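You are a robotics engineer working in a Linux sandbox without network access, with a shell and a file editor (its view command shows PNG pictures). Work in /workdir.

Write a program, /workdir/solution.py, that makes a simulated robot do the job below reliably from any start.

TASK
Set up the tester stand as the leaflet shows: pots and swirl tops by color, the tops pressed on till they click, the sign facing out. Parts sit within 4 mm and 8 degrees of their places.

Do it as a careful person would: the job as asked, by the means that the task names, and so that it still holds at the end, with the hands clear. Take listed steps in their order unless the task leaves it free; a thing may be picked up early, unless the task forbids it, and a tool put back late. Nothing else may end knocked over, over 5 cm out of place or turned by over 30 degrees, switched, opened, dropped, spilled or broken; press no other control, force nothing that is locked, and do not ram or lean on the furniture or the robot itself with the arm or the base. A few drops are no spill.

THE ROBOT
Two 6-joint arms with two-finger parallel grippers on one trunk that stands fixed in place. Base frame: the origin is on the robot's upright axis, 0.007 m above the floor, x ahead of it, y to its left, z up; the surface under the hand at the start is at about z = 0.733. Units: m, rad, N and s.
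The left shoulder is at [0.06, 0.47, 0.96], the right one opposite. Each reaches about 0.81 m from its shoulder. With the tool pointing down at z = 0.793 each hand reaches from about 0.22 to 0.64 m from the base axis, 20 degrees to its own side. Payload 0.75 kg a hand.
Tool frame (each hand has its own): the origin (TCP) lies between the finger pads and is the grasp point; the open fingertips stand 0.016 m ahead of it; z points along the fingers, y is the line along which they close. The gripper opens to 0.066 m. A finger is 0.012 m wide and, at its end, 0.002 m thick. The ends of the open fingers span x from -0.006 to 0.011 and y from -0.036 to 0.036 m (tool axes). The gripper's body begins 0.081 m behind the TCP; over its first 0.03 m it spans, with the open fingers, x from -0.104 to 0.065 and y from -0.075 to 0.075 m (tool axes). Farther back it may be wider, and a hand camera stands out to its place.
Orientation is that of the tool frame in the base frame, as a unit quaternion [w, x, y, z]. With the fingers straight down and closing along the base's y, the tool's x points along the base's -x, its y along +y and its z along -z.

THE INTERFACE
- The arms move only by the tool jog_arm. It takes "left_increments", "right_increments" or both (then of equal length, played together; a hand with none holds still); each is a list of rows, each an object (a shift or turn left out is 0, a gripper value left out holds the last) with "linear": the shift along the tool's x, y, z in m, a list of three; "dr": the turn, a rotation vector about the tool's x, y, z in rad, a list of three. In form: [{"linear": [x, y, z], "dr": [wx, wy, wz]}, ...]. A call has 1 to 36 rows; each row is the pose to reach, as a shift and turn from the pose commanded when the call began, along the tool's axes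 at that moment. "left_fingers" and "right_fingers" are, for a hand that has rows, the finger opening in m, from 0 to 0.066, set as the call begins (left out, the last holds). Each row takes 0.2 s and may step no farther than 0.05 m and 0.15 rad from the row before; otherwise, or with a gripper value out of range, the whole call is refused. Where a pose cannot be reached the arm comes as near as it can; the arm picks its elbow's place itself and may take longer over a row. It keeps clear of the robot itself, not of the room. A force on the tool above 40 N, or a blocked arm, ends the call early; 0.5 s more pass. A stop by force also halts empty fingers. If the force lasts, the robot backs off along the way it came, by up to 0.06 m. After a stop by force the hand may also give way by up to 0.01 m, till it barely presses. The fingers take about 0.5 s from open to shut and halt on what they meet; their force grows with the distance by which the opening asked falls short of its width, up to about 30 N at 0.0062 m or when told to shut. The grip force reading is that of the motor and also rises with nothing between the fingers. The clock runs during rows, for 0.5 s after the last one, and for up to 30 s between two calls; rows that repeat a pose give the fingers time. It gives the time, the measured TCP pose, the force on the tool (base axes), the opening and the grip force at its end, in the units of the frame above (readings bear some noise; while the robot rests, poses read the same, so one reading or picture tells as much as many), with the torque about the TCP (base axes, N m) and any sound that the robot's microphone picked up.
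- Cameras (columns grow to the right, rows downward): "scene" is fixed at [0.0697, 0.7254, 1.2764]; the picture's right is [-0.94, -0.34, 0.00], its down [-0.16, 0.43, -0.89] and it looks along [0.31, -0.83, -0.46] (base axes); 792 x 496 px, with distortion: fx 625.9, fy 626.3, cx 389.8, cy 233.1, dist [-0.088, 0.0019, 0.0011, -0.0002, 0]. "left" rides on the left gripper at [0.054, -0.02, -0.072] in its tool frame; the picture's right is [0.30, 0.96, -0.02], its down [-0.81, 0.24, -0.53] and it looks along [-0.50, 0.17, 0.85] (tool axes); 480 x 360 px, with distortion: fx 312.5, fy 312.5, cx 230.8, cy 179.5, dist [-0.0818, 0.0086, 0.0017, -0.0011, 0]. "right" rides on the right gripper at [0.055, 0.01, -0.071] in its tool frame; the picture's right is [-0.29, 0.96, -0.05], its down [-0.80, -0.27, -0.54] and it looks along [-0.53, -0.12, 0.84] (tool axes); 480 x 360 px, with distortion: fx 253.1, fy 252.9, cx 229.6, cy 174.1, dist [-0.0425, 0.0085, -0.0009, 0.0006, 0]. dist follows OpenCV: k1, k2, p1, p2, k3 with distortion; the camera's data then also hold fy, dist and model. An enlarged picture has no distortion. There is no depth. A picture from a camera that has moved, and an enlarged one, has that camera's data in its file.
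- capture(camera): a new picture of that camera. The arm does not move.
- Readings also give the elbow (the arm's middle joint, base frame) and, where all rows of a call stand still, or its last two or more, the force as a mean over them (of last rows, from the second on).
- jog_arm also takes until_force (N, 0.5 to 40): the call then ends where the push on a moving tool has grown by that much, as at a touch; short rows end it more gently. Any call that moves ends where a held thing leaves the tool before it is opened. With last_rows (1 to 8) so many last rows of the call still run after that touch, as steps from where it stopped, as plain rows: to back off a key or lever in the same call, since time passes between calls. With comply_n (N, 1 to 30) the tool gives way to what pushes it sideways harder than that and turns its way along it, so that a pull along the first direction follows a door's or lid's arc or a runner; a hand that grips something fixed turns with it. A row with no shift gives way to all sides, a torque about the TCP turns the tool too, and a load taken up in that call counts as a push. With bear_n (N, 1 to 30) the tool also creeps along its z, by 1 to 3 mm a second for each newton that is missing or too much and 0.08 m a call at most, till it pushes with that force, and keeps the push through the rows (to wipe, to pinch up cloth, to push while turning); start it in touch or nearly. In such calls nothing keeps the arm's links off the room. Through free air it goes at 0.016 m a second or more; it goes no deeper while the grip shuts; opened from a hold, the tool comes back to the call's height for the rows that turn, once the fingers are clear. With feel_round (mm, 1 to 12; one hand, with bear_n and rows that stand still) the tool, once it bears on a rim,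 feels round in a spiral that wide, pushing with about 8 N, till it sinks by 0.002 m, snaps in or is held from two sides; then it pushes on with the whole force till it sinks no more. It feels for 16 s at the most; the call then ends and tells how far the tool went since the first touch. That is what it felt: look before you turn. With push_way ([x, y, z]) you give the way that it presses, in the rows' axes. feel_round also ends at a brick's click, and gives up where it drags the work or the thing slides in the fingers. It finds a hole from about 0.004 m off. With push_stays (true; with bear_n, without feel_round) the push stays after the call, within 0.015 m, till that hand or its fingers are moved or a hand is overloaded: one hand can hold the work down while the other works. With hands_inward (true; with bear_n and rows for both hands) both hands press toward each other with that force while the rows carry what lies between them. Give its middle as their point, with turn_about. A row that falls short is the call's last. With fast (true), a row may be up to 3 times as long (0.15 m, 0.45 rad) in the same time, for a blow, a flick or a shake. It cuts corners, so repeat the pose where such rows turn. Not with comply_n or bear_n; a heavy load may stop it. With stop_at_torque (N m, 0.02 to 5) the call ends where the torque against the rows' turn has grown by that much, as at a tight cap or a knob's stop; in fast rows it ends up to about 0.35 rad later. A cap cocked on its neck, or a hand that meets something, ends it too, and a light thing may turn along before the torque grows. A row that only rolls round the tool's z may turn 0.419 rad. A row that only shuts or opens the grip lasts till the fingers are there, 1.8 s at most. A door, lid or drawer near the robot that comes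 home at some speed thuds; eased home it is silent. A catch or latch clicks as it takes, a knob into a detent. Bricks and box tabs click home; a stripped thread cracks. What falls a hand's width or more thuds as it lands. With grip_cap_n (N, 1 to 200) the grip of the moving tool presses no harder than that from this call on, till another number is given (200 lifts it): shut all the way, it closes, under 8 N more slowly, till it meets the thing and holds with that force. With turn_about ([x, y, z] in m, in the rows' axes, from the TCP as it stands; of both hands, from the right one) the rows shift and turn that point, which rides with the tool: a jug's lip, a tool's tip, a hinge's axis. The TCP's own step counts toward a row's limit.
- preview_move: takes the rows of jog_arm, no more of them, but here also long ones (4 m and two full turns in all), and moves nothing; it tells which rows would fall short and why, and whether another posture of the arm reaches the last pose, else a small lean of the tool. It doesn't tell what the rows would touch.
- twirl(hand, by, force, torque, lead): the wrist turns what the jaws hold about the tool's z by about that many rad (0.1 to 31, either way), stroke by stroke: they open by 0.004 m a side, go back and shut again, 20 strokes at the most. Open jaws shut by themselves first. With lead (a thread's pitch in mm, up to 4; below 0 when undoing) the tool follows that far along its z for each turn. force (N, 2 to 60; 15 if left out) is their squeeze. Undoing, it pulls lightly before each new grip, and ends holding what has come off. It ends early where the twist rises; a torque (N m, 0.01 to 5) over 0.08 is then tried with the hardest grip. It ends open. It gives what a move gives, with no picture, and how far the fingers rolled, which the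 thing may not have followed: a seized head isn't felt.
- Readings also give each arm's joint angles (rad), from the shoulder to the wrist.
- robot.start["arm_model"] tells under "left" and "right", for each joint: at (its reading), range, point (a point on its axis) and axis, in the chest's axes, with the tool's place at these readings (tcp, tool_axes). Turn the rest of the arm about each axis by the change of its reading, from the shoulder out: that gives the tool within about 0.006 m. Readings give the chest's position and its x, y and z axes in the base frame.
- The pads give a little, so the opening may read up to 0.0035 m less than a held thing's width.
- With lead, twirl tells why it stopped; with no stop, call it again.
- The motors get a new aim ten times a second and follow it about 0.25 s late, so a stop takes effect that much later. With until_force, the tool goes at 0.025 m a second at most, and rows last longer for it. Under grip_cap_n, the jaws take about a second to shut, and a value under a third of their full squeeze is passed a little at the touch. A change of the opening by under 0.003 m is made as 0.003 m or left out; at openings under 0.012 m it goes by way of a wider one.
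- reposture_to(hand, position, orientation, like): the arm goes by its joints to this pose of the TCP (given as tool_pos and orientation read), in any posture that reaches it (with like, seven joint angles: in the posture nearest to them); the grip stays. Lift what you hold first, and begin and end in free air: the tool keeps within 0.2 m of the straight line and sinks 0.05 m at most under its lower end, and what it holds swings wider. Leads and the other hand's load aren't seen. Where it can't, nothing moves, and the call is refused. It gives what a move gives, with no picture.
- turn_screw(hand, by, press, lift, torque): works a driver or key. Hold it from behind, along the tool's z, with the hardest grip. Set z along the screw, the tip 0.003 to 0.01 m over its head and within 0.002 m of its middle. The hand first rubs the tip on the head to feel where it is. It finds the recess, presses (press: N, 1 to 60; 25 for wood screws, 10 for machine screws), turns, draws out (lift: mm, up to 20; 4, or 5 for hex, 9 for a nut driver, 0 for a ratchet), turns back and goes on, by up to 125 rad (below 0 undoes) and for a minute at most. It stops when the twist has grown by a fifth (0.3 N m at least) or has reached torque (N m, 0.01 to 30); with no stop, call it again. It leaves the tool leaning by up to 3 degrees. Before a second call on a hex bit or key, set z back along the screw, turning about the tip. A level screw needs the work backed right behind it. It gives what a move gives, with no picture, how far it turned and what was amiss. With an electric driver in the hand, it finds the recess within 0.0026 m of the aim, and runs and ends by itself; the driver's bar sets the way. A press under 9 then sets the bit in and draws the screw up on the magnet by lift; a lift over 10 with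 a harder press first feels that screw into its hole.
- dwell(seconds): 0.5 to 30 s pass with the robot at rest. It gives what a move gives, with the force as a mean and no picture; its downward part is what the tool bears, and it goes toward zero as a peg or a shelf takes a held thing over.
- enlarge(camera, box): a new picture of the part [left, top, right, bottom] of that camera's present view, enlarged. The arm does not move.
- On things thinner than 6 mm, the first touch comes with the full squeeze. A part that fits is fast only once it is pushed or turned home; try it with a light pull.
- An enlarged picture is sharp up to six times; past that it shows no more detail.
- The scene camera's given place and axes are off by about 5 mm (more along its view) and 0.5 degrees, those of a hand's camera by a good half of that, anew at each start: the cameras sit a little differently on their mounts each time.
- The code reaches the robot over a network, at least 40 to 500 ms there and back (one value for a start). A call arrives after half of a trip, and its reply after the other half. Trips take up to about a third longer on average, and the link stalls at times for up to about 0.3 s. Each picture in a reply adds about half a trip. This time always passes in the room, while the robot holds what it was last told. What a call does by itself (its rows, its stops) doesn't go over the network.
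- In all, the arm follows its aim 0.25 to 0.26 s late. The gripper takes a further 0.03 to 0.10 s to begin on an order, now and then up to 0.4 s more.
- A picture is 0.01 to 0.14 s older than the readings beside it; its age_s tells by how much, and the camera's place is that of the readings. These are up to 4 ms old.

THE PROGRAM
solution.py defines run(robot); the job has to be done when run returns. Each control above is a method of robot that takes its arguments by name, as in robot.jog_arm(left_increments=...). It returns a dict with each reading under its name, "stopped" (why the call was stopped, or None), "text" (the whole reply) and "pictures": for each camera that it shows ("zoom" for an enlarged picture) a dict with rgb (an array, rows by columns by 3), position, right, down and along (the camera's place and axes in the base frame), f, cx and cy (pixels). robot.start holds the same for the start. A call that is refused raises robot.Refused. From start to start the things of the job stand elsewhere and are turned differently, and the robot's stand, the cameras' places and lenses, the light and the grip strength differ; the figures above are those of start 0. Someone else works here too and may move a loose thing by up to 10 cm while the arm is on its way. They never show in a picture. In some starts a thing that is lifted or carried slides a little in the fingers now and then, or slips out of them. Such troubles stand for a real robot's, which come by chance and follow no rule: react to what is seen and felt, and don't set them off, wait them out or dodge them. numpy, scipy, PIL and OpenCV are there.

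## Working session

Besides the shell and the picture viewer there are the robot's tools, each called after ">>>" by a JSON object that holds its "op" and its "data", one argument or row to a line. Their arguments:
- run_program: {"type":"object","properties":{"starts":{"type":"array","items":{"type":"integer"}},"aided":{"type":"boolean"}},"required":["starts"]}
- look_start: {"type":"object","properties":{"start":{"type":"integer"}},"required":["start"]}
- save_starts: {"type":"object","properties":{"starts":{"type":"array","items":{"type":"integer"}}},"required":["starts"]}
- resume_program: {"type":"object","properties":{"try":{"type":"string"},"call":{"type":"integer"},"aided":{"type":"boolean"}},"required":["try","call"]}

Start 0 reads:
t: 0.0
left_tool_pos: [0.3433, 0.0839, 1.0151]
left_orientation: [-0.007, 0.003, 1.0, 0.01]
left_wrist_force: [-0.2, 0.0, 0.6]
left_torque: [0.02, 0.01, 0.03]
left_opening: 0.066
left_grip_force: 0.1
left_joint angles: [0.937, 0.449, 0.0, 1.087, 0.0, 1.63, 0.932]
left_elbow: [0.169, 0.3222, 1.204]
right_tool_pos: [0.3474, -0.2321, 1.0284]
right_orientation: [-0.008, 0.0, 1.0, -0.007]
right_wrist_force: [0.4, 0.7, 0.6]
right_torque: [0.01, -0.01, 0.02]
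right_opening: 0.066
right_grip_force: 0.1
right_joint angles: [0.691, 0.065, 0.0, 1.599, 0.0, 1.501, 0.689]
right_elbow: [0.1211, -0.42, 1.2561]
chest position: [-0.0, -0.0, 0.9601]
chest axes: [[1.0, -0.0001, 0.0], [0.0001, 1.0, 0.0], [0.0, 0.0, 1.0]]
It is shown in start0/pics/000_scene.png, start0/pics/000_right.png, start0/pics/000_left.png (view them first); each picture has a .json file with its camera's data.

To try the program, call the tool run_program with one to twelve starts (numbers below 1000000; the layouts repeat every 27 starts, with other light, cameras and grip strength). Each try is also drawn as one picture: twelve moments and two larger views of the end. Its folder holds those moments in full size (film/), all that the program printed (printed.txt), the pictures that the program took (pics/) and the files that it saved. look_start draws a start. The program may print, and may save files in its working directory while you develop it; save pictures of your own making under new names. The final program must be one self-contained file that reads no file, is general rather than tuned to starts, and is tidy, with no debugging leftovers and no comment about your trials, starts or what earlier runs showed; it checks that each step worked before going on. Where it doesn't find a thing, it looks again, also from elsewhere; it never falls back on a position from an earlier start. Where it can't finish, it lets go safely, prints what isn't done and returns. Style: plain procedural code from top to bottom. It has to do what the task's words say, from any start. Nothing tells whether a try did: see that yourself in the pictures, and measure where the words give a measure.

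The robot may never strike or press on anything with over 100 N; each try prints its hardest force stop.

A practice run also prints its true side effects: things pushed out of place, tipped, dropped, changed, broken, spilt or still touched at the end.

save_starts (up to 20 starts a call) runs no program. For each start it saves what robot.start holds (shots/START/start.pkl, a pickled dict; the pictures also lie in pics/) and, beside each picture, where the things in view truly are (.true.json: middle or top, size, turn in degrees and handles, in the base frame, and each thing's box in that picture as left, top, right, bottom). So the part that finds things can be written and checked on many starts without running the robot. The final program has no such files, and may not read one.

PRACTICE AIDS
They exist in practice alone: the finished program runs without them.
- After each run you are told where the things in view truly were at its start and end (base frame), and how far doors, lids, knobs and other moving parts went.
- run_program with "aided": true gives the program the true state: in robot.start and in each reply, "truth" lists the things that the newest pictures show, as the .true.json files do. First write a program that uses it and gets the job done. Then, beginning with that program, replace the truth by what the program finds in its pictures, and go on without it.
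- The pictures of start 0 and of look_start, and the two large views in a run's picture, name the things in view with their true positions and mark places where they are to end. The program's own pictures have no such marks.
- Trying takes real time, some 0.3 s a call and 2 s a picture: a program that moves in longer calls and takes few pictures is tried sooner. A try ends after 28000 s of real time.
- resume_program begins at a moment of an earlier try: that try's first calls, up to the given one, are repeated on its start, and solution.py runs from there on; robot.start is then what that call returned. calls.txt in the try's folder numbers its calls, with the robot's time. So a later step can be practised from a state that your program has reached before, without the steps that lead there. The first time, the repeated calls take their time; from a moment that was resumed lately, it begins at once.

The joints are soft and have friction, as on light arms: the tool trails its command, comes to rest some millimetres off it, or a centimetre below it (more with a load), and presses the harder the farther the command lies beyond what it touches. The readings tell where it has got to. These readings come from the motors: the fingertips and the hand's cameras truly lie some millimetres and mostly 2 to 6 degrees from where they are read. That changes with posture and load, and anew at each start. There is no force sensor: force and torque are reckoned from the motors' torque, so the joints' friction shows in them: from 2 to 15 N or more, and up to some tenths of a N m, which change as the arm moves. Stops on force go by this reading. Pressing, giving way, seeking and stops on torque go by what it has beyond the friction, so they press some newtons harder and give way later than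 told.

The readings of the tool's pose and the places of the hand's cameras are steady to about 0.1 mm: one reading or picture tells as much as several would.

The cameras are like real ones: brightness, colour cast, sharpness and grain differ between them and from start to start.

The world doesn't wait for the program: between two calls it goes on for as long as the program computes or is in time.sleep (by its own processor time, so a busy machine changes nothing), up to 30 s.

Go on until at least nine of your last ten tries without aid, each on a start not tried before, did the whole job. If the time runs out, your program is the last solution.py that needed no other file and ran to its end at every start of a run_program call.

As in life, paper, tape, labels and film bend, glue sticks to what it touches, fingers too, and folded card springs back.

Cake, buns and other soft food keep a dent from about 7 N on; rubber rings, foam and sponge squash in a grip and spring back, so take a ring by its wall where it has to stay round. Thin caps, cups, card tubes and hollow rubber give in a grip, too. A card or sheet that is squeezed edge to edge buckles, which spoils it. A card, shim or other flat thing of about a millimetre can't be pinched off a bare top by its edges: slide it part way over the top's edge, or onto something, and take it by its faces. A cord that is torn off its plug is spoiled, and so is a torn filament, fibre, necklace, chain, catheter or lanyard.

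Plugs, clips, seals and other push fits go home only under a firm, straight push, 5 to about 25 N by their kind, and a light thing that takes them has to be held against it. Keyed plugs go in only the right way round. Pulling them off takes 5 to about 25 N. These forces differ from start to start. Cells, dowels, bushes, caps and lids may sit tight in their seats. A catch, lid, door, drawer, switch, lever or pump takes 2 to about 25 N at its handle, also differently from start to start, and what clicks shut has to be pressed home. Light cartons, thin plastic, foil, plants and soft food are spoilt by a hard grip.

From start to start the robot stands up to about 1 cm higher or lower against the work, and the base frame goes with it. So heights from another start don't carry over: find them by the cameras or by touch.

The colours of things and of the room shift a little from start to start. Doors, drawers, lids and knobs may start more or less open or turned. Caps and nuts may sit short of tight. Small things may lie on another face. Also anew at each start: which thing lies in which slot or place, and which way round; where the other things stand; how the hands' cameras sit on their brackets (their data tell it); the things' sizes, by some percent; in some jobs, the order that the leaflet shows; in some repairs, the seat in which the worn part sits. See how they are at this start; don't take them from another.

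```bash
cd /workdir; ls -laR . | head -50; for f in start0/pics/*.json; do echo $f; cat $f; echo; done; nproc; python3 -V
```

```text
.:
total 16
drwxr-xr-x  4 agent agent 4096 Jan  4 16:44 .
drwxr-xr-x 22 root  root  4096 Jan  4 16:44 ..
drwxr-xr-x  2 agent agent 4096 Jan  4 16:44 pics
drwxr-xr-x  3 agent agent 4096 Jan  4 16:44 start0

./pics:
total 8
drwxr-xr-x 2 agent agent 4096 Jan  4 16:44 .
drwxr-xr-x 4 agent agent 4096 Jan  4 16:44 ..

./start0:
total 12
drwxr-xr-x 3 agent agent 4096 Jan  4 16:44 .
drwxr-xr-x 4 agent agent 4096 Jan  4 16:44 ..
drwxr-xr-x 2 agent agent 4096 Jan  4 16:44 pics

./start0/pics:
total 1068
drwxr-xr-x 2 agent agent   4096 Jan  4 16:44 .
drwxr-xr-x 3 agent agent   4096 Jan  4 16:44 ..
-rw-r--r-- 1 agent agent    277 Jan  1  1970 000_left.json
-rw-r--r-- 1 agent agent 245638 Jan  1  1970 000_left.png
-rw-r--r-- 1 agent agent    276 Jan  1  1970 000_right.json
-rw-r--r-- 1 agent agent 227897 Jan  1  1970 000_right.png
-rw-r--r-- 1 agent agent    277 Jan  1  1970 000_scene.json
-rw-r--r-- 1 agent agent 596030 Jan  1  1970 000_scene.png
start0/pics/000_left.json
{"position": [0.2899, 0.0624, 1.0872], "right": [-0.2887, 0.9566, 0.0384], "down": [0.8216, 0.2269, 0.5229], "along": [0.4916, 0.1824, -0.8515], "f": 312.5, "cx": 230.8, "cy": 179.5, "fy": 312.5, "dist": [-0.0818, 0.0086, 0.0017, -0.0011, 0], "model": "radial", "age_s": 0.034}
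start0/pics/000_right.json
{"position": [0.2936, -0.2206, 1.101], "right": [0.293, 0.9556, 0.0314], "down": [0.8077, -0.2649, 0.5268], "along": [0.5117, -0.129, -0.8494], "f": 253.1, "cx": 229.6, "cy": 174.1, "fy": 252.9, "dist": [-0.0425, 0.0085, -0.0009, 0.0006, 0], "model": "radial", "age_s": 0.045}
start0/pics/000_scene.json
{"position": [0.0697, 0.7254, 1.2764], "right": [-0.9387, -0.3447, 0.0], "down": [-0.1576, 0.4291, -0.8894], "along": [0.3066, -0.8349, -0.4571], "f": 625.9, "cx": 389.8, "cy": 233.1, "fy": 626.3, "dist": [-0.088, 0.0019, 0.0011, -0.0002, 0], "model": "radial", "age_s": 0.046}
2
Python 3.13.15
```

View /workdir/start0/pics/000_scene.png

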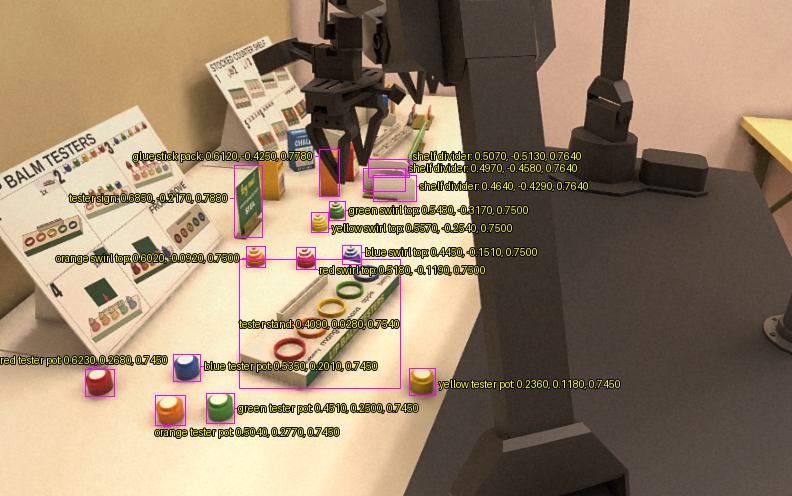

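View /workdir/start0/pics/000_right.png

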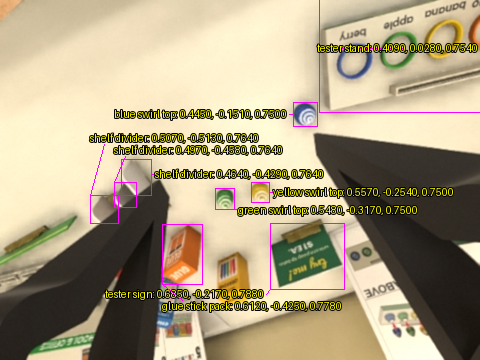

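View /workdir/start0/pics/000_left.png

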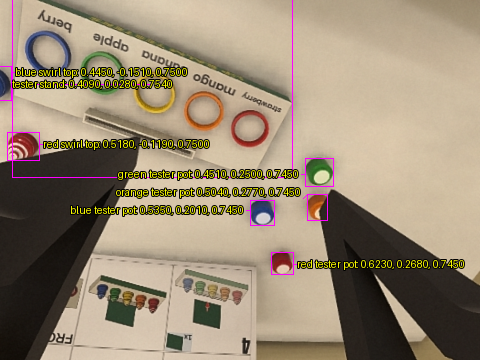

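>>> {"op": "save_starts", "data": {
  "starts": [0,1,2,3,4,5,6,7,8,9,10,11,12,13]
}}

```text
shots/0: start.pkl, pics/000_scene.true.json, pics/000_right.true.json, pics/000_left.true.json
shots/1: start.pkl, pics/000_scene.true.json, pics/000_right.true.json, pics/000_left.true.json
shots/2: start.pkl, pics/000_scene.true.json, pics/000_right.true.json, pics/000_left.true.json
shots/3: start.pkl, pics/000_scene.true.json, pics/000_right.true.json, pics/000_left.true.json
shots/4: start.pkl, pics/000_scene.true.json, pics/000_right.true.json, pics/000_left.true.json
shots/5: start.pkl, pics/000_scene.true.json, pics/000_right.true.json, pics/000_left.true.json
shots/6: start.pkl, pics/000_scene.true.json, pics/000_right.true.json, pics/000_left.true.json
shots/7: start.pkl, pics/000_scene.true.json, pics/000_right.true.json, pics/000_left.true.json
shots/8: start.pkl, pics/000_scene.true.json, pics/000_right.true.json, pics/000_left.true.json
shots/9: start.pkl, pics/000_scene.true.json, pics/000_right.true.json, pics/000_left.true.json
shots/10: start.pkl, pics/000_scene.true.json, pics/000_right.true.json, pics/000_left.true.json
shots/11: start.pkl, pics/000_scene.true.json, pics/000_right.true.json, pics/000_left.true.json
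shots/12: start.pkl, pics/000_scene.true.json, pics/000_right.true.json, pics/000_left.true.json
shots/13: start.pkl, pics/000_scene.true.json, pics/000_right.true.json, pics/000_left.true.json
```

```bash
cd /workdir; cat > solution.py <<'E'
import numpy as np, pickle
def run(robot):
    s=robot.start
    print({k:v for k,v in s.items() if k not in('pictures',)})
    for box in ([0,100,230,350],[0,100,130,230],[90,100,220,230],[0,200,130,330],[90,170,220,300],[40,240,170,360],[230,250,410,400],[220,150,380,280],[70,340,250,440]):
        r=robot.enlarge(camera='scene',box=box)
        print(r['text'])
    r=robot.enlarge(camera='left',box=[60,240,270,360])
    r=robot.enlarge(camera='left',box=[220,140,340,240])
    r=robot.enlarge(camera='left',box=[70,60,230,180])
    r=robot.enlarge(camera='right',box=[200,170,360,300])
E
```

```text
(no output)
```

>>> {"op": "run_program", "data": {
  "starts": [0],
  "aided": true
}}

```text
start 0: the program ran to its end; ended at 1 s after 13 calls; force stops 0; side effects: none; picture: runs/002_start0/film.png
truly, at the start (base frame, m): tester stand middle [0.409, 0.028, 0.754], turned -96.0 degrees; red tester pot middle [0.623, 0.268, 0.745], turned 57.0 degrees; orange tester pot middle [0.504, 0.277, 0.745], turned 157.0 degrees; yellow tester pot middle [0.236, 0.118, 0.745], turned 159.0 degrees; green tester pot middle [0.451, 0.25, 0.745], turned -105.0 degrees; blue tester pot middle [0.535, 0.201, 0.745], turned -68.0 degrees; tester sign middle [0.685, -0.217, 0.788], turned -80.0 degrees; red swirl top middle [0.518, -0.119, 0.75], turned -99.0 degrees; orange swirl top middle [0.602, -0.092, 0.75], turned 158.0 degrees; yellow swirl top middle [0.557, -0.254, 0.75], turned -119.0 degrees; green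 swirl top middle [0.548, -0.317, 0.75], turned 118.0 degrees; blue swirl top middle [0.445, -0.151, 0.75], turned -28.0 degrees; shelf divider middle [0.464, -0.429, 0.764], turned -85.0 degrees; shelf divider middle [0.497, -0.458, 0.764], turned -77.0 degrees; glue stick pack middle [0.612, -0.425, 0.778], turned -68.0 degrees; shelf divider middle [0.507, -0.513, 0.764], turned -81.0 degrees
truly, at the end (base frame, m): tester stand middle [0.409, 0.028, 0.754], turned -96.0 degrees; red tester pot middle [0.623, 0.268, 0.745], turned 57.0 degrees; orange tester pot middle [0.504, 0.277, 0.745], turned 157.0 degrees; yellow tester pot middle [0.236, 0.118, 0.745], turned 159.0 degrees; green tester pot middle [0.451, 0.25, 0.745], turned -105.0 degrees; blue tester pot middle [0.535, 0.201, 0.745], turned -68.0 degrees; tester sign middle [0.685, -0.217, 0.788], turned -80.0 degrees; red swirl top middle [0.518, -0.119, 0.75], turned -99.0 degrees; orange swirl top middle [0.602, -0.092, 0.75], turned 158.0 degrees; yellow swirl top middle [0.557, -0.254, 0.75], turned -119.0 degrees; green swirl top middle [0.548, -0.317, 0.75], turned 118.0 degrees; blue swirl top middle [0.445, -0.151, 0.75], turned -28.0 degrees; shelf divider middle [0.464, -0.429, 0.764], turned -85.0 degrees; shelf divider middle [0.497, -0.458, 0.764], turned -77.0 degrees; glue stick pack middle [0.612, -0.425, 0.778], turned -68.0 degrees; shelf divider middle [0.507, -0.513, 0.764], turned -81.0 degrees
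429, 0.764], 'size': [0.004, 0.091, 0.05], 'yaw': -85.0, 'tilt': 0, 'foot_top_z': [0.739, 0.789]}, {'name': 'shelf divider', 'centre': [0.497, -0.458, 0.764], 'size': [0.004, 0.091, 0.05], 'yaw': -77.0, 'tilt': 0, 'foot_top_z': [0.739, 0.789]}, {'name': 'glue stick pack', 'centre': [0.612, -0.425, 0.778], 'size': [0.051, 0.038, 0.09], 'yaw': -68.0, 'tilt': 0, 'foot_top_z': [0.733, 0.823]}, {'name': 'shelf divider', 'centre': [0.507, -0.513, 0.764], 'size': [0.004, 0.091, 0.05], 'yaw': -81.0, 'tilt': 0, 'foot_top_z': [0.739, 0.789]}], 'arm_model': {'left': {'at': [0.93794, 0.44907, 0.0, 1.08751, 0.00052, 1.62944, 0.93201], 'range': [[-3.05433, 3.05433], [-1.81514, 1.22173], [0.0, 0.0], [0.03491, 3.10669], [-3.05433, 3.05433], [-1.8326, 2.19911], [-3.05433, 3.05433]], 'point': [[0.06, 0.47, -0.048], [0.06, 0.47, 0.0], [0.06, 0.47, 0.0], [0.1688, 0.3217, 0.2444], [0.287, 0.1606, 0.2512], [0.3461, 0.08, 0.2547], [0.3445, 0.082, 0.1499]], 'axis': [[0.0, 0.0, -1.0], [0.8063, 0.5915, 0.0], [0.0, 0.0, 0.0], [0.8063, 0.5915, 0.0], [-0.5911, 0.8058, -0.0342], [0.8063, 0.5915, -0.0006], [0.0149, -0.0194, 0.9997]], 'slides': [False, False, False, False, False, False, False], 'tcp': [0.3432, 0.0838, 0.055], 'tool_axes': [[-0.9999, 0.0049, 0.0142], [0.0052, 0.9998, 0.0194], [-0.0142, 0.0194, -0.9997]]}, 'right': {'at': [0.6915, 0.06458, 0.0, 1.59802, 0.00017, 1.50046, 0.68993], 'range': [[-3.05433, 3.05433], [-1.81514, 1.22173], [0.0, 0.0], [0.03491, 3.10669], [-3.05433, 3.05433], [-1.8326, 2.19911], [-3.05433, 3.05433]], 'point': [[0.06, -0.47, -0.0481], [0.06, -0.47, 0.0], [0.06, -0.47, 0.0], [0.1207, -0.4198, 0.2955], [0.2741, -0.2927, 0.2772], [0.3508, -0.2292, 0.268], [0.349, -0.2306, 0.1633]], 'axis': [[0.0, 0.0, 1.0], [-0.6378, 0.7702, 0.0], [0.0, 0.0, 0.0], [-0.6378, 0.7702, 0.0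], [0.767, 0.6351, -0.0917], [-0.6377, 0.7703, 0.0002], [-0.0166, -0.0135, -0.9998]], 'slides': [False, False, False, False, False, False, False], 'tcp': [0.3475, -0.2319, 0.0683], 'tool_axes': [[-0.9999, -0.0006, 0.0159], [-0.0009, 0.9999, -0.0135], [-0.0159, -0.0135, -0.9998]]}}}
1.91 times; it has an f, cx and cy of its own
3.67 times; it has an f, cx and cy of its own
3.73 times; it has an f, cx and cy of its own
3.69 times; it has an f, cx and cy of its own
3.75 times; it has an f, cx and cy of its own
4.02 times; it has an f, cx and cy of its own
3.28 times; it has an f, cx and cy of its own
3.81 times; it has an f, cx and cy of its own
4.17 times; it has an f, cx and cy of its own
```

```bash
cd /workdir; ls -R runs | head -80; cat runs/002_start0/printed.txt | head -c 6000; echo; cat runs/002_start0/calls.txt; cat shots/0/pics/000_scene.true.json | head -c 1500
```

```text
runs:
002_start0

runs/002_start0:
calls.txt
film
film.png
pics
printed.txt
solution.py

runs/002_start0/film:
00_0s.png
01_0s.png
02_0s.png
03_0s.png
04_0s.png
05_0s.png
06_1s.png
07_1s.png
08_1s.png
09_1s.png
10_1s.png
11_1s.png

runs/002_start0/pics:
000_left.json
000_left.png
000_right.json
000_right.png
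000_scene.json
000_scene.png
001_zoom.json
001_zoom.png
002_zoom.json
002_zoom.png
003_zoom.json
003_zoom.png
004_zoom.json
004_zoom.png
005_zoom.json
005_zoom.png
006_zoom.json
006_zoom.png
007_zoom.json
007_zoom.png
008_zoom.json
008_zoom.png
009_zoom.json
009_zoom.png
010_zoom.json
010_zoom.png
011_zoom.json
011_zoom.png
012_zoom.json
012_zoom.png
013_zoom.json
013_zoom.png
{'stopped': None, 'text': 't: 0.0\nleft_tool_pos: [0.3433, 0.0839, 1.0151]\nleft_orientation: [-0.007, 0.003, 1.0, 0.01]\nleft_wrist_force: [-0.2, 0.0, 0.6]\nleft_torque: [0.02, 0.01, 0.03]\nleft_opening: 0.066\nleft_grip_force: 0.1\nleft_joint angles: [0.937, 0.449, 0.0, 1.087, 0.0, 1.63, 0.932]\nleft_elbow: [0.169, 0.3222, 1.204]\nright_tool_pos: [0.3474, -0.2321, 1.0284]\nright_orientation: [-0.008, 0.0, 1.0, -0.007]\nright_wrist_force: [0.4, 0.7, 0.6]\nright_torque: [0.01, -0.01, 0.02]\nright_opening: 0.066\nright_grip_force: 0.1\nright_joint angles: [0.691, 0.065, 0.0, 1.599, 0.0, 1.501, 0.689]\nright_elbow: [0.1211, -0.42, 1.2561]\nchest position: [-0.0, -0.0, 0.9601]\nchest axes: [[1.0, -0.0001, 0.0], [0.0001, 1.0, 0.0], [0.0, 0.0, 1.0]]', 't': 0.0, 'left_tool_pos': [0.3433, 0.0839, 1.0151], 'left_orientation': [-0.007, 0.003, 1.0, 0.01], 'left_wrist_force': [-0.2, 0.0, 0.6], 'left_torque': [0.02, 0.01, 0.03], 'left_opening': 0.066, 'left_grip_force': 0.1, 'left_joint angles': [0.937, 0.449, 0.0, 1.087, 0.0, 1.63, 0.932], 'left_elbow': [0.169, 0.3222, 1.204], 'right_tool_pos': [0.3474, -0.2321, 1.0284], 'right_orientation': [-0.008, 0.0, 1.0, -0.007], 'right_wrist_force': [0.4, 0.7, 0.6], 'right_torque': [0.01, -0.01, 0.02], 'right_opening': 0.066, 'right_grip_force': 0.1, 'right_joint angles': [0.691, 0.065, 0.0, 1.599, 0.0, 1.501, 0.689], 'right_elbow': [0.1211, -0.42, 1.2561], 'chest position':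 [-0.0, -0.0, 0.9601], 'chest axes': [[1.0, -0.0001, 0.0], [0.0001, 1.0, 0.0], [0.0, 0.0, 1.0]], 'truth': [{'name': 'tester stand', 'centre': [0.409, 0.028, 0.754], 'size': [0.285, 0.104, 0.042], 'yaw': -96.0, 'tilt': 0, 'foot_top_z': [0.733, 0.775]}, {'name': 'red tester pot', 'centre': [0.623, 0.268, 0.745], 'size': [0.032, 0.032, 0.024], 'yaw': 57.0, 'tilt': 0, 'foot_top_z': [0.733, 0.757]}, {'name': 'orange tester pot', 'centre': [0.504, 0.277, 0.745], 'size': [0.032, 0.032, 0.024], 'yaw': 157.0, 'tilt': 0, 'foot_top_z': [0.733, 0.757]}, {'name': 'yellow tester pot', 'centre': [0.236, 0.118, 0.745], 'size': [0.032, 0.032, 0.024], 'yaw': 159.0, 'tilt': 0, 'foot_top_z': [0.733, 0.757]}, {'name': 'green tester pot', 'centre': [0.451, 0.25, 0.745], 'size': [0.032, 0.032, 0.024], 'yaw': -105.0, 'tilt': 0, 'foot_top_z': [0.733, 0.757]}, {'name': 'blue tester pot', 'centre': [0.535, 0.201, 0.745], 'size': [0.032, 0.032, 0.024], 'yaw': -68.0, 'tilt': 0, 'foot_top_z': [0.733, 0.757]}, {'name': 'tester sign', 'centre': [0.685, -0.217, 0.788], 'size': [0.114, 0.003, 0.1], 'yaw': -80.0, 'tilt': 0, 'foot_top_z': [0.739, 0.838]}, {'name': 'red swirl top', 'centre': [0.518, -0.119, 0.75], 'size': [0.032, 0.032, 0.034], 'yaw': -99.0, 'tilt': 0, 'foot_top_z': [0.733, 0.767]}, {'name': 'orange swirl top', 'centre': [0.602, -0.092, 0.75], 'size': [0.032, 0.032, 0.034], 'yaw': 158.0, 'tilt': 0, 'foot_top_z': [0.733, 0.767]}, {'name': 'yellow swirl top', 'centre': [0.557, -0.254, 0.75], 'size': [0.032, 0.032, 0.034], 'yaw': -119.0, 'tilt': 0, 'foot_top_z': [0.733, 0.767]}, {'name': 'green swirl top', 'centre': [0.548, -0.317, 0.75], 'size': [0.032, 0.032, 0.034], 'yaw': 118.0, 'tilt': 0, 'foot_top_z': [0.733, 0.767]}, {'name': 'blue swirl top', 'centre': [0.445, -0.151, 0.75], 'size': [0.032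, 0.032, 0.034], 'yaw': -28.0, 'tilt': 0, 'foot_top_z': [0.733, 0.767]}, {'name': 'shelf divider', 'centre': [0.464, -0.429, 0.764], 'size': [0.004, 0.091, 0.05], 'yaw': -85.0, 'tilt': 0, 'foot_top_z': [0.739, 0.789]}, {'name': 'shelf divider', 'centre': [0.497, -0.458, 0.764], 'size': [0.004, 0.091, 0.05], 'yaw': -77.0, 'tilt': 0, 'foot_top_z': [0.739, 0.789]}, {'name': 'glue stick pack', 'centre': [0.612, -0.425, 0.778], 'size': [0.051, 0.038, 0.09], 'yaw': -68.0, 'tilt': 0, 'foot_top_z': [0.733, 0.823]}, {'name': 'shelf divider', 'centre': [0.507, -0.513, 0.764], 'size': [0.004, 0.091, 0.05], 'yaw': -81.0, 'tilt': 0, 'foot_top_z': [0.739, 0.789]}], 'arm_model': {'left': {'at': [0.93794, 0.44907, 0.0, 1.08751, 0.00052, 1.62944, 0.93201], 'range': [[-3.05433, 3.05433], [-1.81514, 1.22173], [0.0, 0.0], [0.03491, 3.10669], [-3.05433, 3.05433], [-1.8326, 2.19911], [-3.05433, 3.05433]], 'point': [[0.06, 0.47, -0.048], [0.06, 0.47, 0.0], [0.06, 0.47, 0.0], [0.1688, 0.3217, 0.2444], [0.287, 0.1606, 0.2512], [0.3461, 0.08, 0.2547], [0.3445, 0.082, 0.1499]], 'axis': [[0.0, 0.0, -1.0], [0.8063, 0.5915, 0.0], [0.0, 0.0, 0.0], [0.8063, 0.5915, 0.0], [-0.5911, 0.8058, -0.0342], [0.8063, 0.5915, -0.0006], [0.0149, -0.0194, 0.9997]], 'slides': [False, False, False, False, False, False, False], 'tcp': [0.3432, 0.0838, 0.055], 'tool_axes': [[-0.9999, 0.0049, 0.0142], [0.0052, 0.9998, 0.0194], [-0.0142, 0.0194, -0.9997]]}, 'right': {'at': [0.6915, 0.06458, 0.0, 1.59802, 0.00017, 1.50046, 0.68993], 'range': [[-3.05433, 3.05433], [-1.81514, 1.22173], [0.0, 0.0], [0.03491, 3.10669], [-3.05433, 3.05433], [-1.8326, 2.19911], [-3.05433, 3.05433]], 'point': [[0.06, -0.47, -0.0481], [0.06, -0.47, 0.0], [0.06, -0.47, 0.0], [0.1207, -0.4198, 0.2955], [0.2741, -0.2927, 0.2772], [0.3508, -0.2292, 0.268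], [0.349, -0.2306, 0.1633]], 'axis': [[0.0, 0.0, 1.0], [-0.6378, 0.7702, 0.0], [0.0, 0.0, 0.0], [-0.6378, 0.7702, 0.0], [0.767, 0.6351, -0.0917], [-0.6377, 0.7703, 0.0002], [-0.0166, -0.0135, -0.9998]], 'slides': [False, False, False, False, False, False, False], 'tcp': [0.3475, -0.2319, 0.0683], 'tool_axes': [[-0.9999, -0.0006, 0.0159], [-0.0009, 0.9999, -0.0135], [-0.0159, -0.0135, -0.9998]]}}}
1.91 times; it has an f, cx and cy of its own
3.67 times; it has an f, cx and cy of its own
3.73 times; it has an f, cx and cy of its own
3.69 times; it has an f, cx and cy of its own
3.75 times; it has an f, cx and cy of its own
4.02 times; it has an f, cx and cy of its own
3.28 times; it has an f, cx and cy of its own
3.81 times; it has an f, cx and cy of its own
4.17 times; it has an f, cx and cy of its own

1 0.1 s enlarge
2 0.2 s enlarge
3 0.3 s enlarge
4 0.4 s enlarge
5 0.5 s enlarge
6 0.6 s enlarge
7 0.7 s enlarge
8 0.8 s enlarge
9 0.9 s enlarge
10 1.0 s enlarge
11 1.1 s enlarge
12 1.2 s enlarge
13 1.4 s enlarge
{"time_s": 0.0, "things": [{"name": "tester stand", "centre": [0.409, 0.028, 0.754], "size": [0.285, 0.104, 0.042], "yaw": -96.0, "tilt": 0, "foot_top_z": [0.733, 0.775], "box": [239, 259, 400, 388]}, {"name": "red tester pot", "centre": [0.623, 0.268, 0.745], "size": [0.032, 0.032, 0.024], "yaw": 57.0, "tilt": 0, "foot_top_z": [0.733, 0.757], "box": [85, 369, 114, 396]}, {"name": "orange tester pot", "centre": [0.504, 0.277, 0.745], "size": [0.032, 0.032, 0.024], "yaw": 157.0, "tilt": 0, "foot_top_z": [0.733, 0.757], "box": [155, 395, 185, 425]}, {"name": "yellow tester pot", "centre": [0.236, 0.118, 0.745], "size": [0.032, 0.032, 0.024], "yaw": 159.0, "tilt": 0, "foot_top_z": [0.733, 0.757], "box": [409, 368, 435, 395]}, {"name": "green tester pot", "centre": [0.451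, 0.25, 0.745], "size": [0.032, 0.032, 0.024], "yaw": -105.0, "tilt": 0, "foot_top_z": [0.733, 0.757], "box": [206, 393, 234, 423]}, {"name": "blue tester pot", "centre": [0.535, 0.201, 0.745], "size": [0.032, 0.032, 0.024], "yaw": -68.0, "tilt": 0, "foot_top_z": [0.733, 0.757], "box": [173, 354, 200, 381]}, {"name": "tester sign", "centre": [0.685, -0.217, 0.788], "size": [0.114, 0.003, 0.1], "yaw": -80.0, "tilt": 0, "foot_top_z": [0.739, 0.838], "box": [234, 165, 262, 237]}, {"name": "red swirl top", "centre": [0.518, -0.119, 0.75], "size": [0.032, 0.032, 0.034], "yaw": -99.0, "tilt": 0, "foot_top_z": [0.733, 0.767], "box": [296, 247, 315, 269]}, {"name": "orange swirl top", "centre": [0.602, -0.092, 0.75], "si
```

View /workdir/runs/002_start0/film.png

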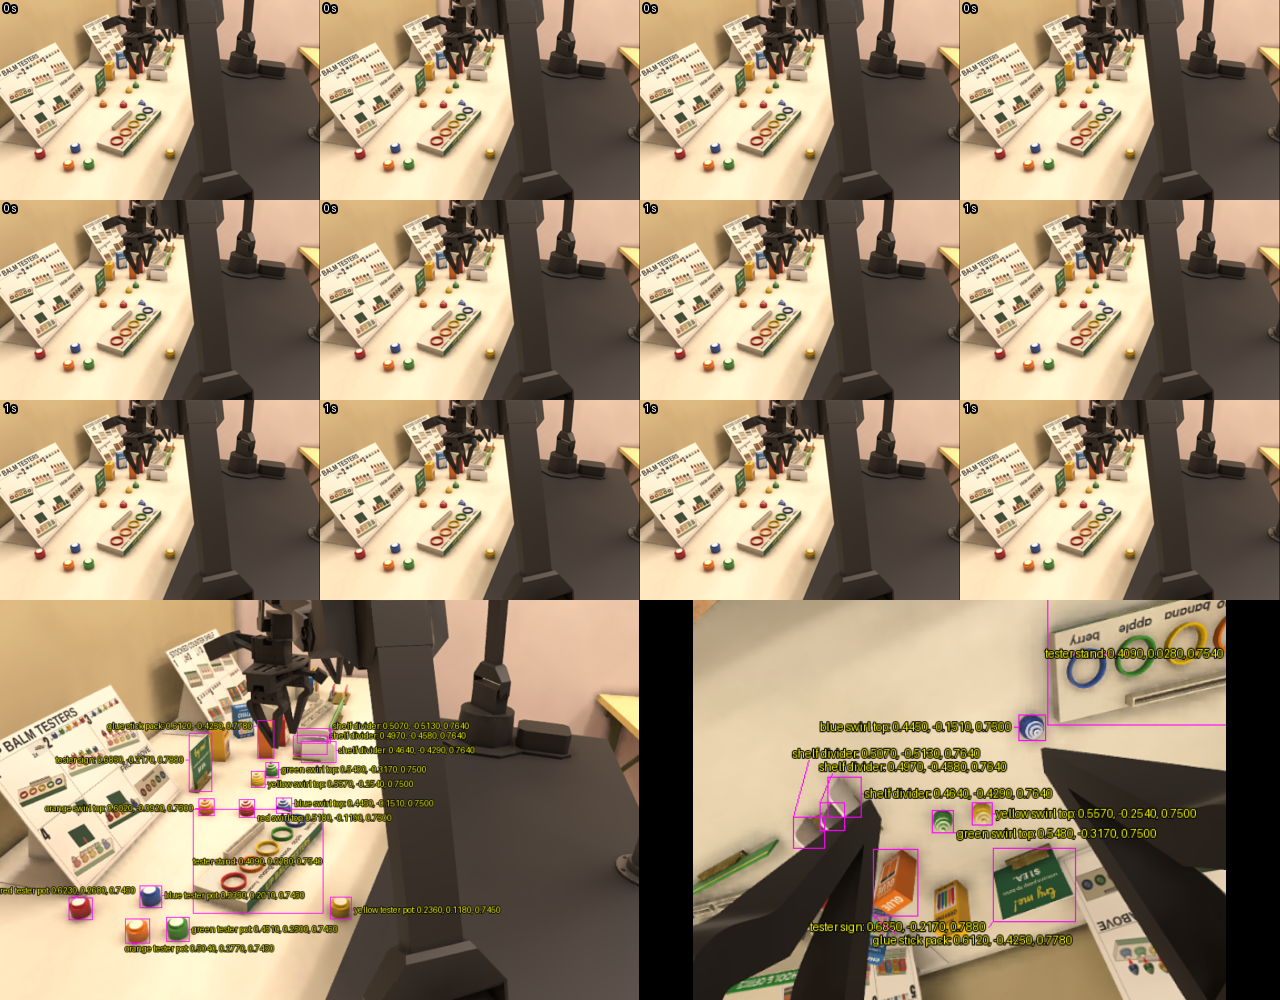

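```bash
cd /workdir; mkdir -p tools tmp; cat > tools/mont.py <<'E'
import sys,cv2,numpy as np
def mont(ims,cols,w=None,h=None,labels=None):
    w=w or max(i.shape[1] for i in ims); h=h or max(i.shape[0] for i in ims)
    rows=(len(ims)+cols-1)//cols
    M=np.zeros((rows*h,cols*w,3),np.uint8)
    for k,i in enumerate(ims):
        s=min(w/i.shape[1],h/i.shape[0])
        if s!=1: i=cv2.resize(i,(int(i.shape[1]*s),int(i.shape[0]*s)),interpolation=cv2.INTER_AREA if s<1 else cv2.INTER_CUBIC)
        i=i.copy()
        if labels: cv2.putText(i,labels[k],(3,14),0,0.45,(255,0,255),1)
        M[k//cols*h:k//cols*h+i.shape[0],k%cols*w:k%cols*w+i.shape[1]]=i
    return M
if __name__=='__main__':
    out=sys.argv[1]; cols=int(sys.argv[2]); w=int(sys.argv[3]); h=int(sys.argv[4])
    fs=sys.argv[5:]
    cv2.imwrite(out,mont([cv2.imread(f) for f in fs],cols,w,h,['/'.join(f.replace('/pics','').split('/')[-2:])[:-4] for f in fs]))
E
python3 tools/mont.py tmp/m.png 3 480 480 runs/002_start0/pics/00[1-9]_zoom.png; python3 tools/mont.py tmp/m2.png 2 560 420 runs/002_start0/pics/01*_zoom.png; cat runs/002_start0/pics/011_zoom.json; python3 -c "
import cv2,glob
for f in sorted(glob.glob('runs/002_start0/pics/*.png'))+glob.glob('runs/002_start0/film/00*'): print(f,cv2.imread(f).shape)"
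```

```text
{"position": [0.29, 0.0624, 1.0871], "right": [-0.2888, 0.9566, 0.0376], "down": [0.8213, 0.2274, 0.5232], "along": [0.492, 0.1819, -0.8514], "f": 1105.5, "cx": 63.2, "cy": 141.7, "age_s": 0.033}runs/002_start0/pics/000_left.png (360, 480, 3)
runs/002_start0/pics/000_right.png (360, 480, 3)
runs/002_start0/pics/000_scene.png (496, 792, 3)
runs/002_start0/pics/001_zoom.png (498, 792, 3)
runs/002_start0/pics/002_zoom.png (498, 792, 3)
runs/002_start0/pics/003_zoom.png (498, 792, 3)
runs/002_start0/pics/004_zoom.png (498, 792, 3)
runs/002_start0/pics/005_zoom.png (498, 792, 3)
runs/002_start0/pics/006_zoom.png (498, 792, 3)
runs/002_start0/pics/007_zoom.png (498, 792, 3)
runs/002_start0/pics/008_zoom.png (498, 792, 3)
runs/002_start0/pics/009_zoom.png (498, 792, 3)
runs/002_start0/pics/010_zoom.png (358, 480, 3)
runs/002_start0/pics/011_zoom.png (358, 480, 3)
runs/002_start0/pics/012_zoom.png (358, 480, 3)
runs/002_start0/pics/013_zoom.png (358, 480, 3)
runs/002_start0/film/00_0s.png (400, 640, 3)
```

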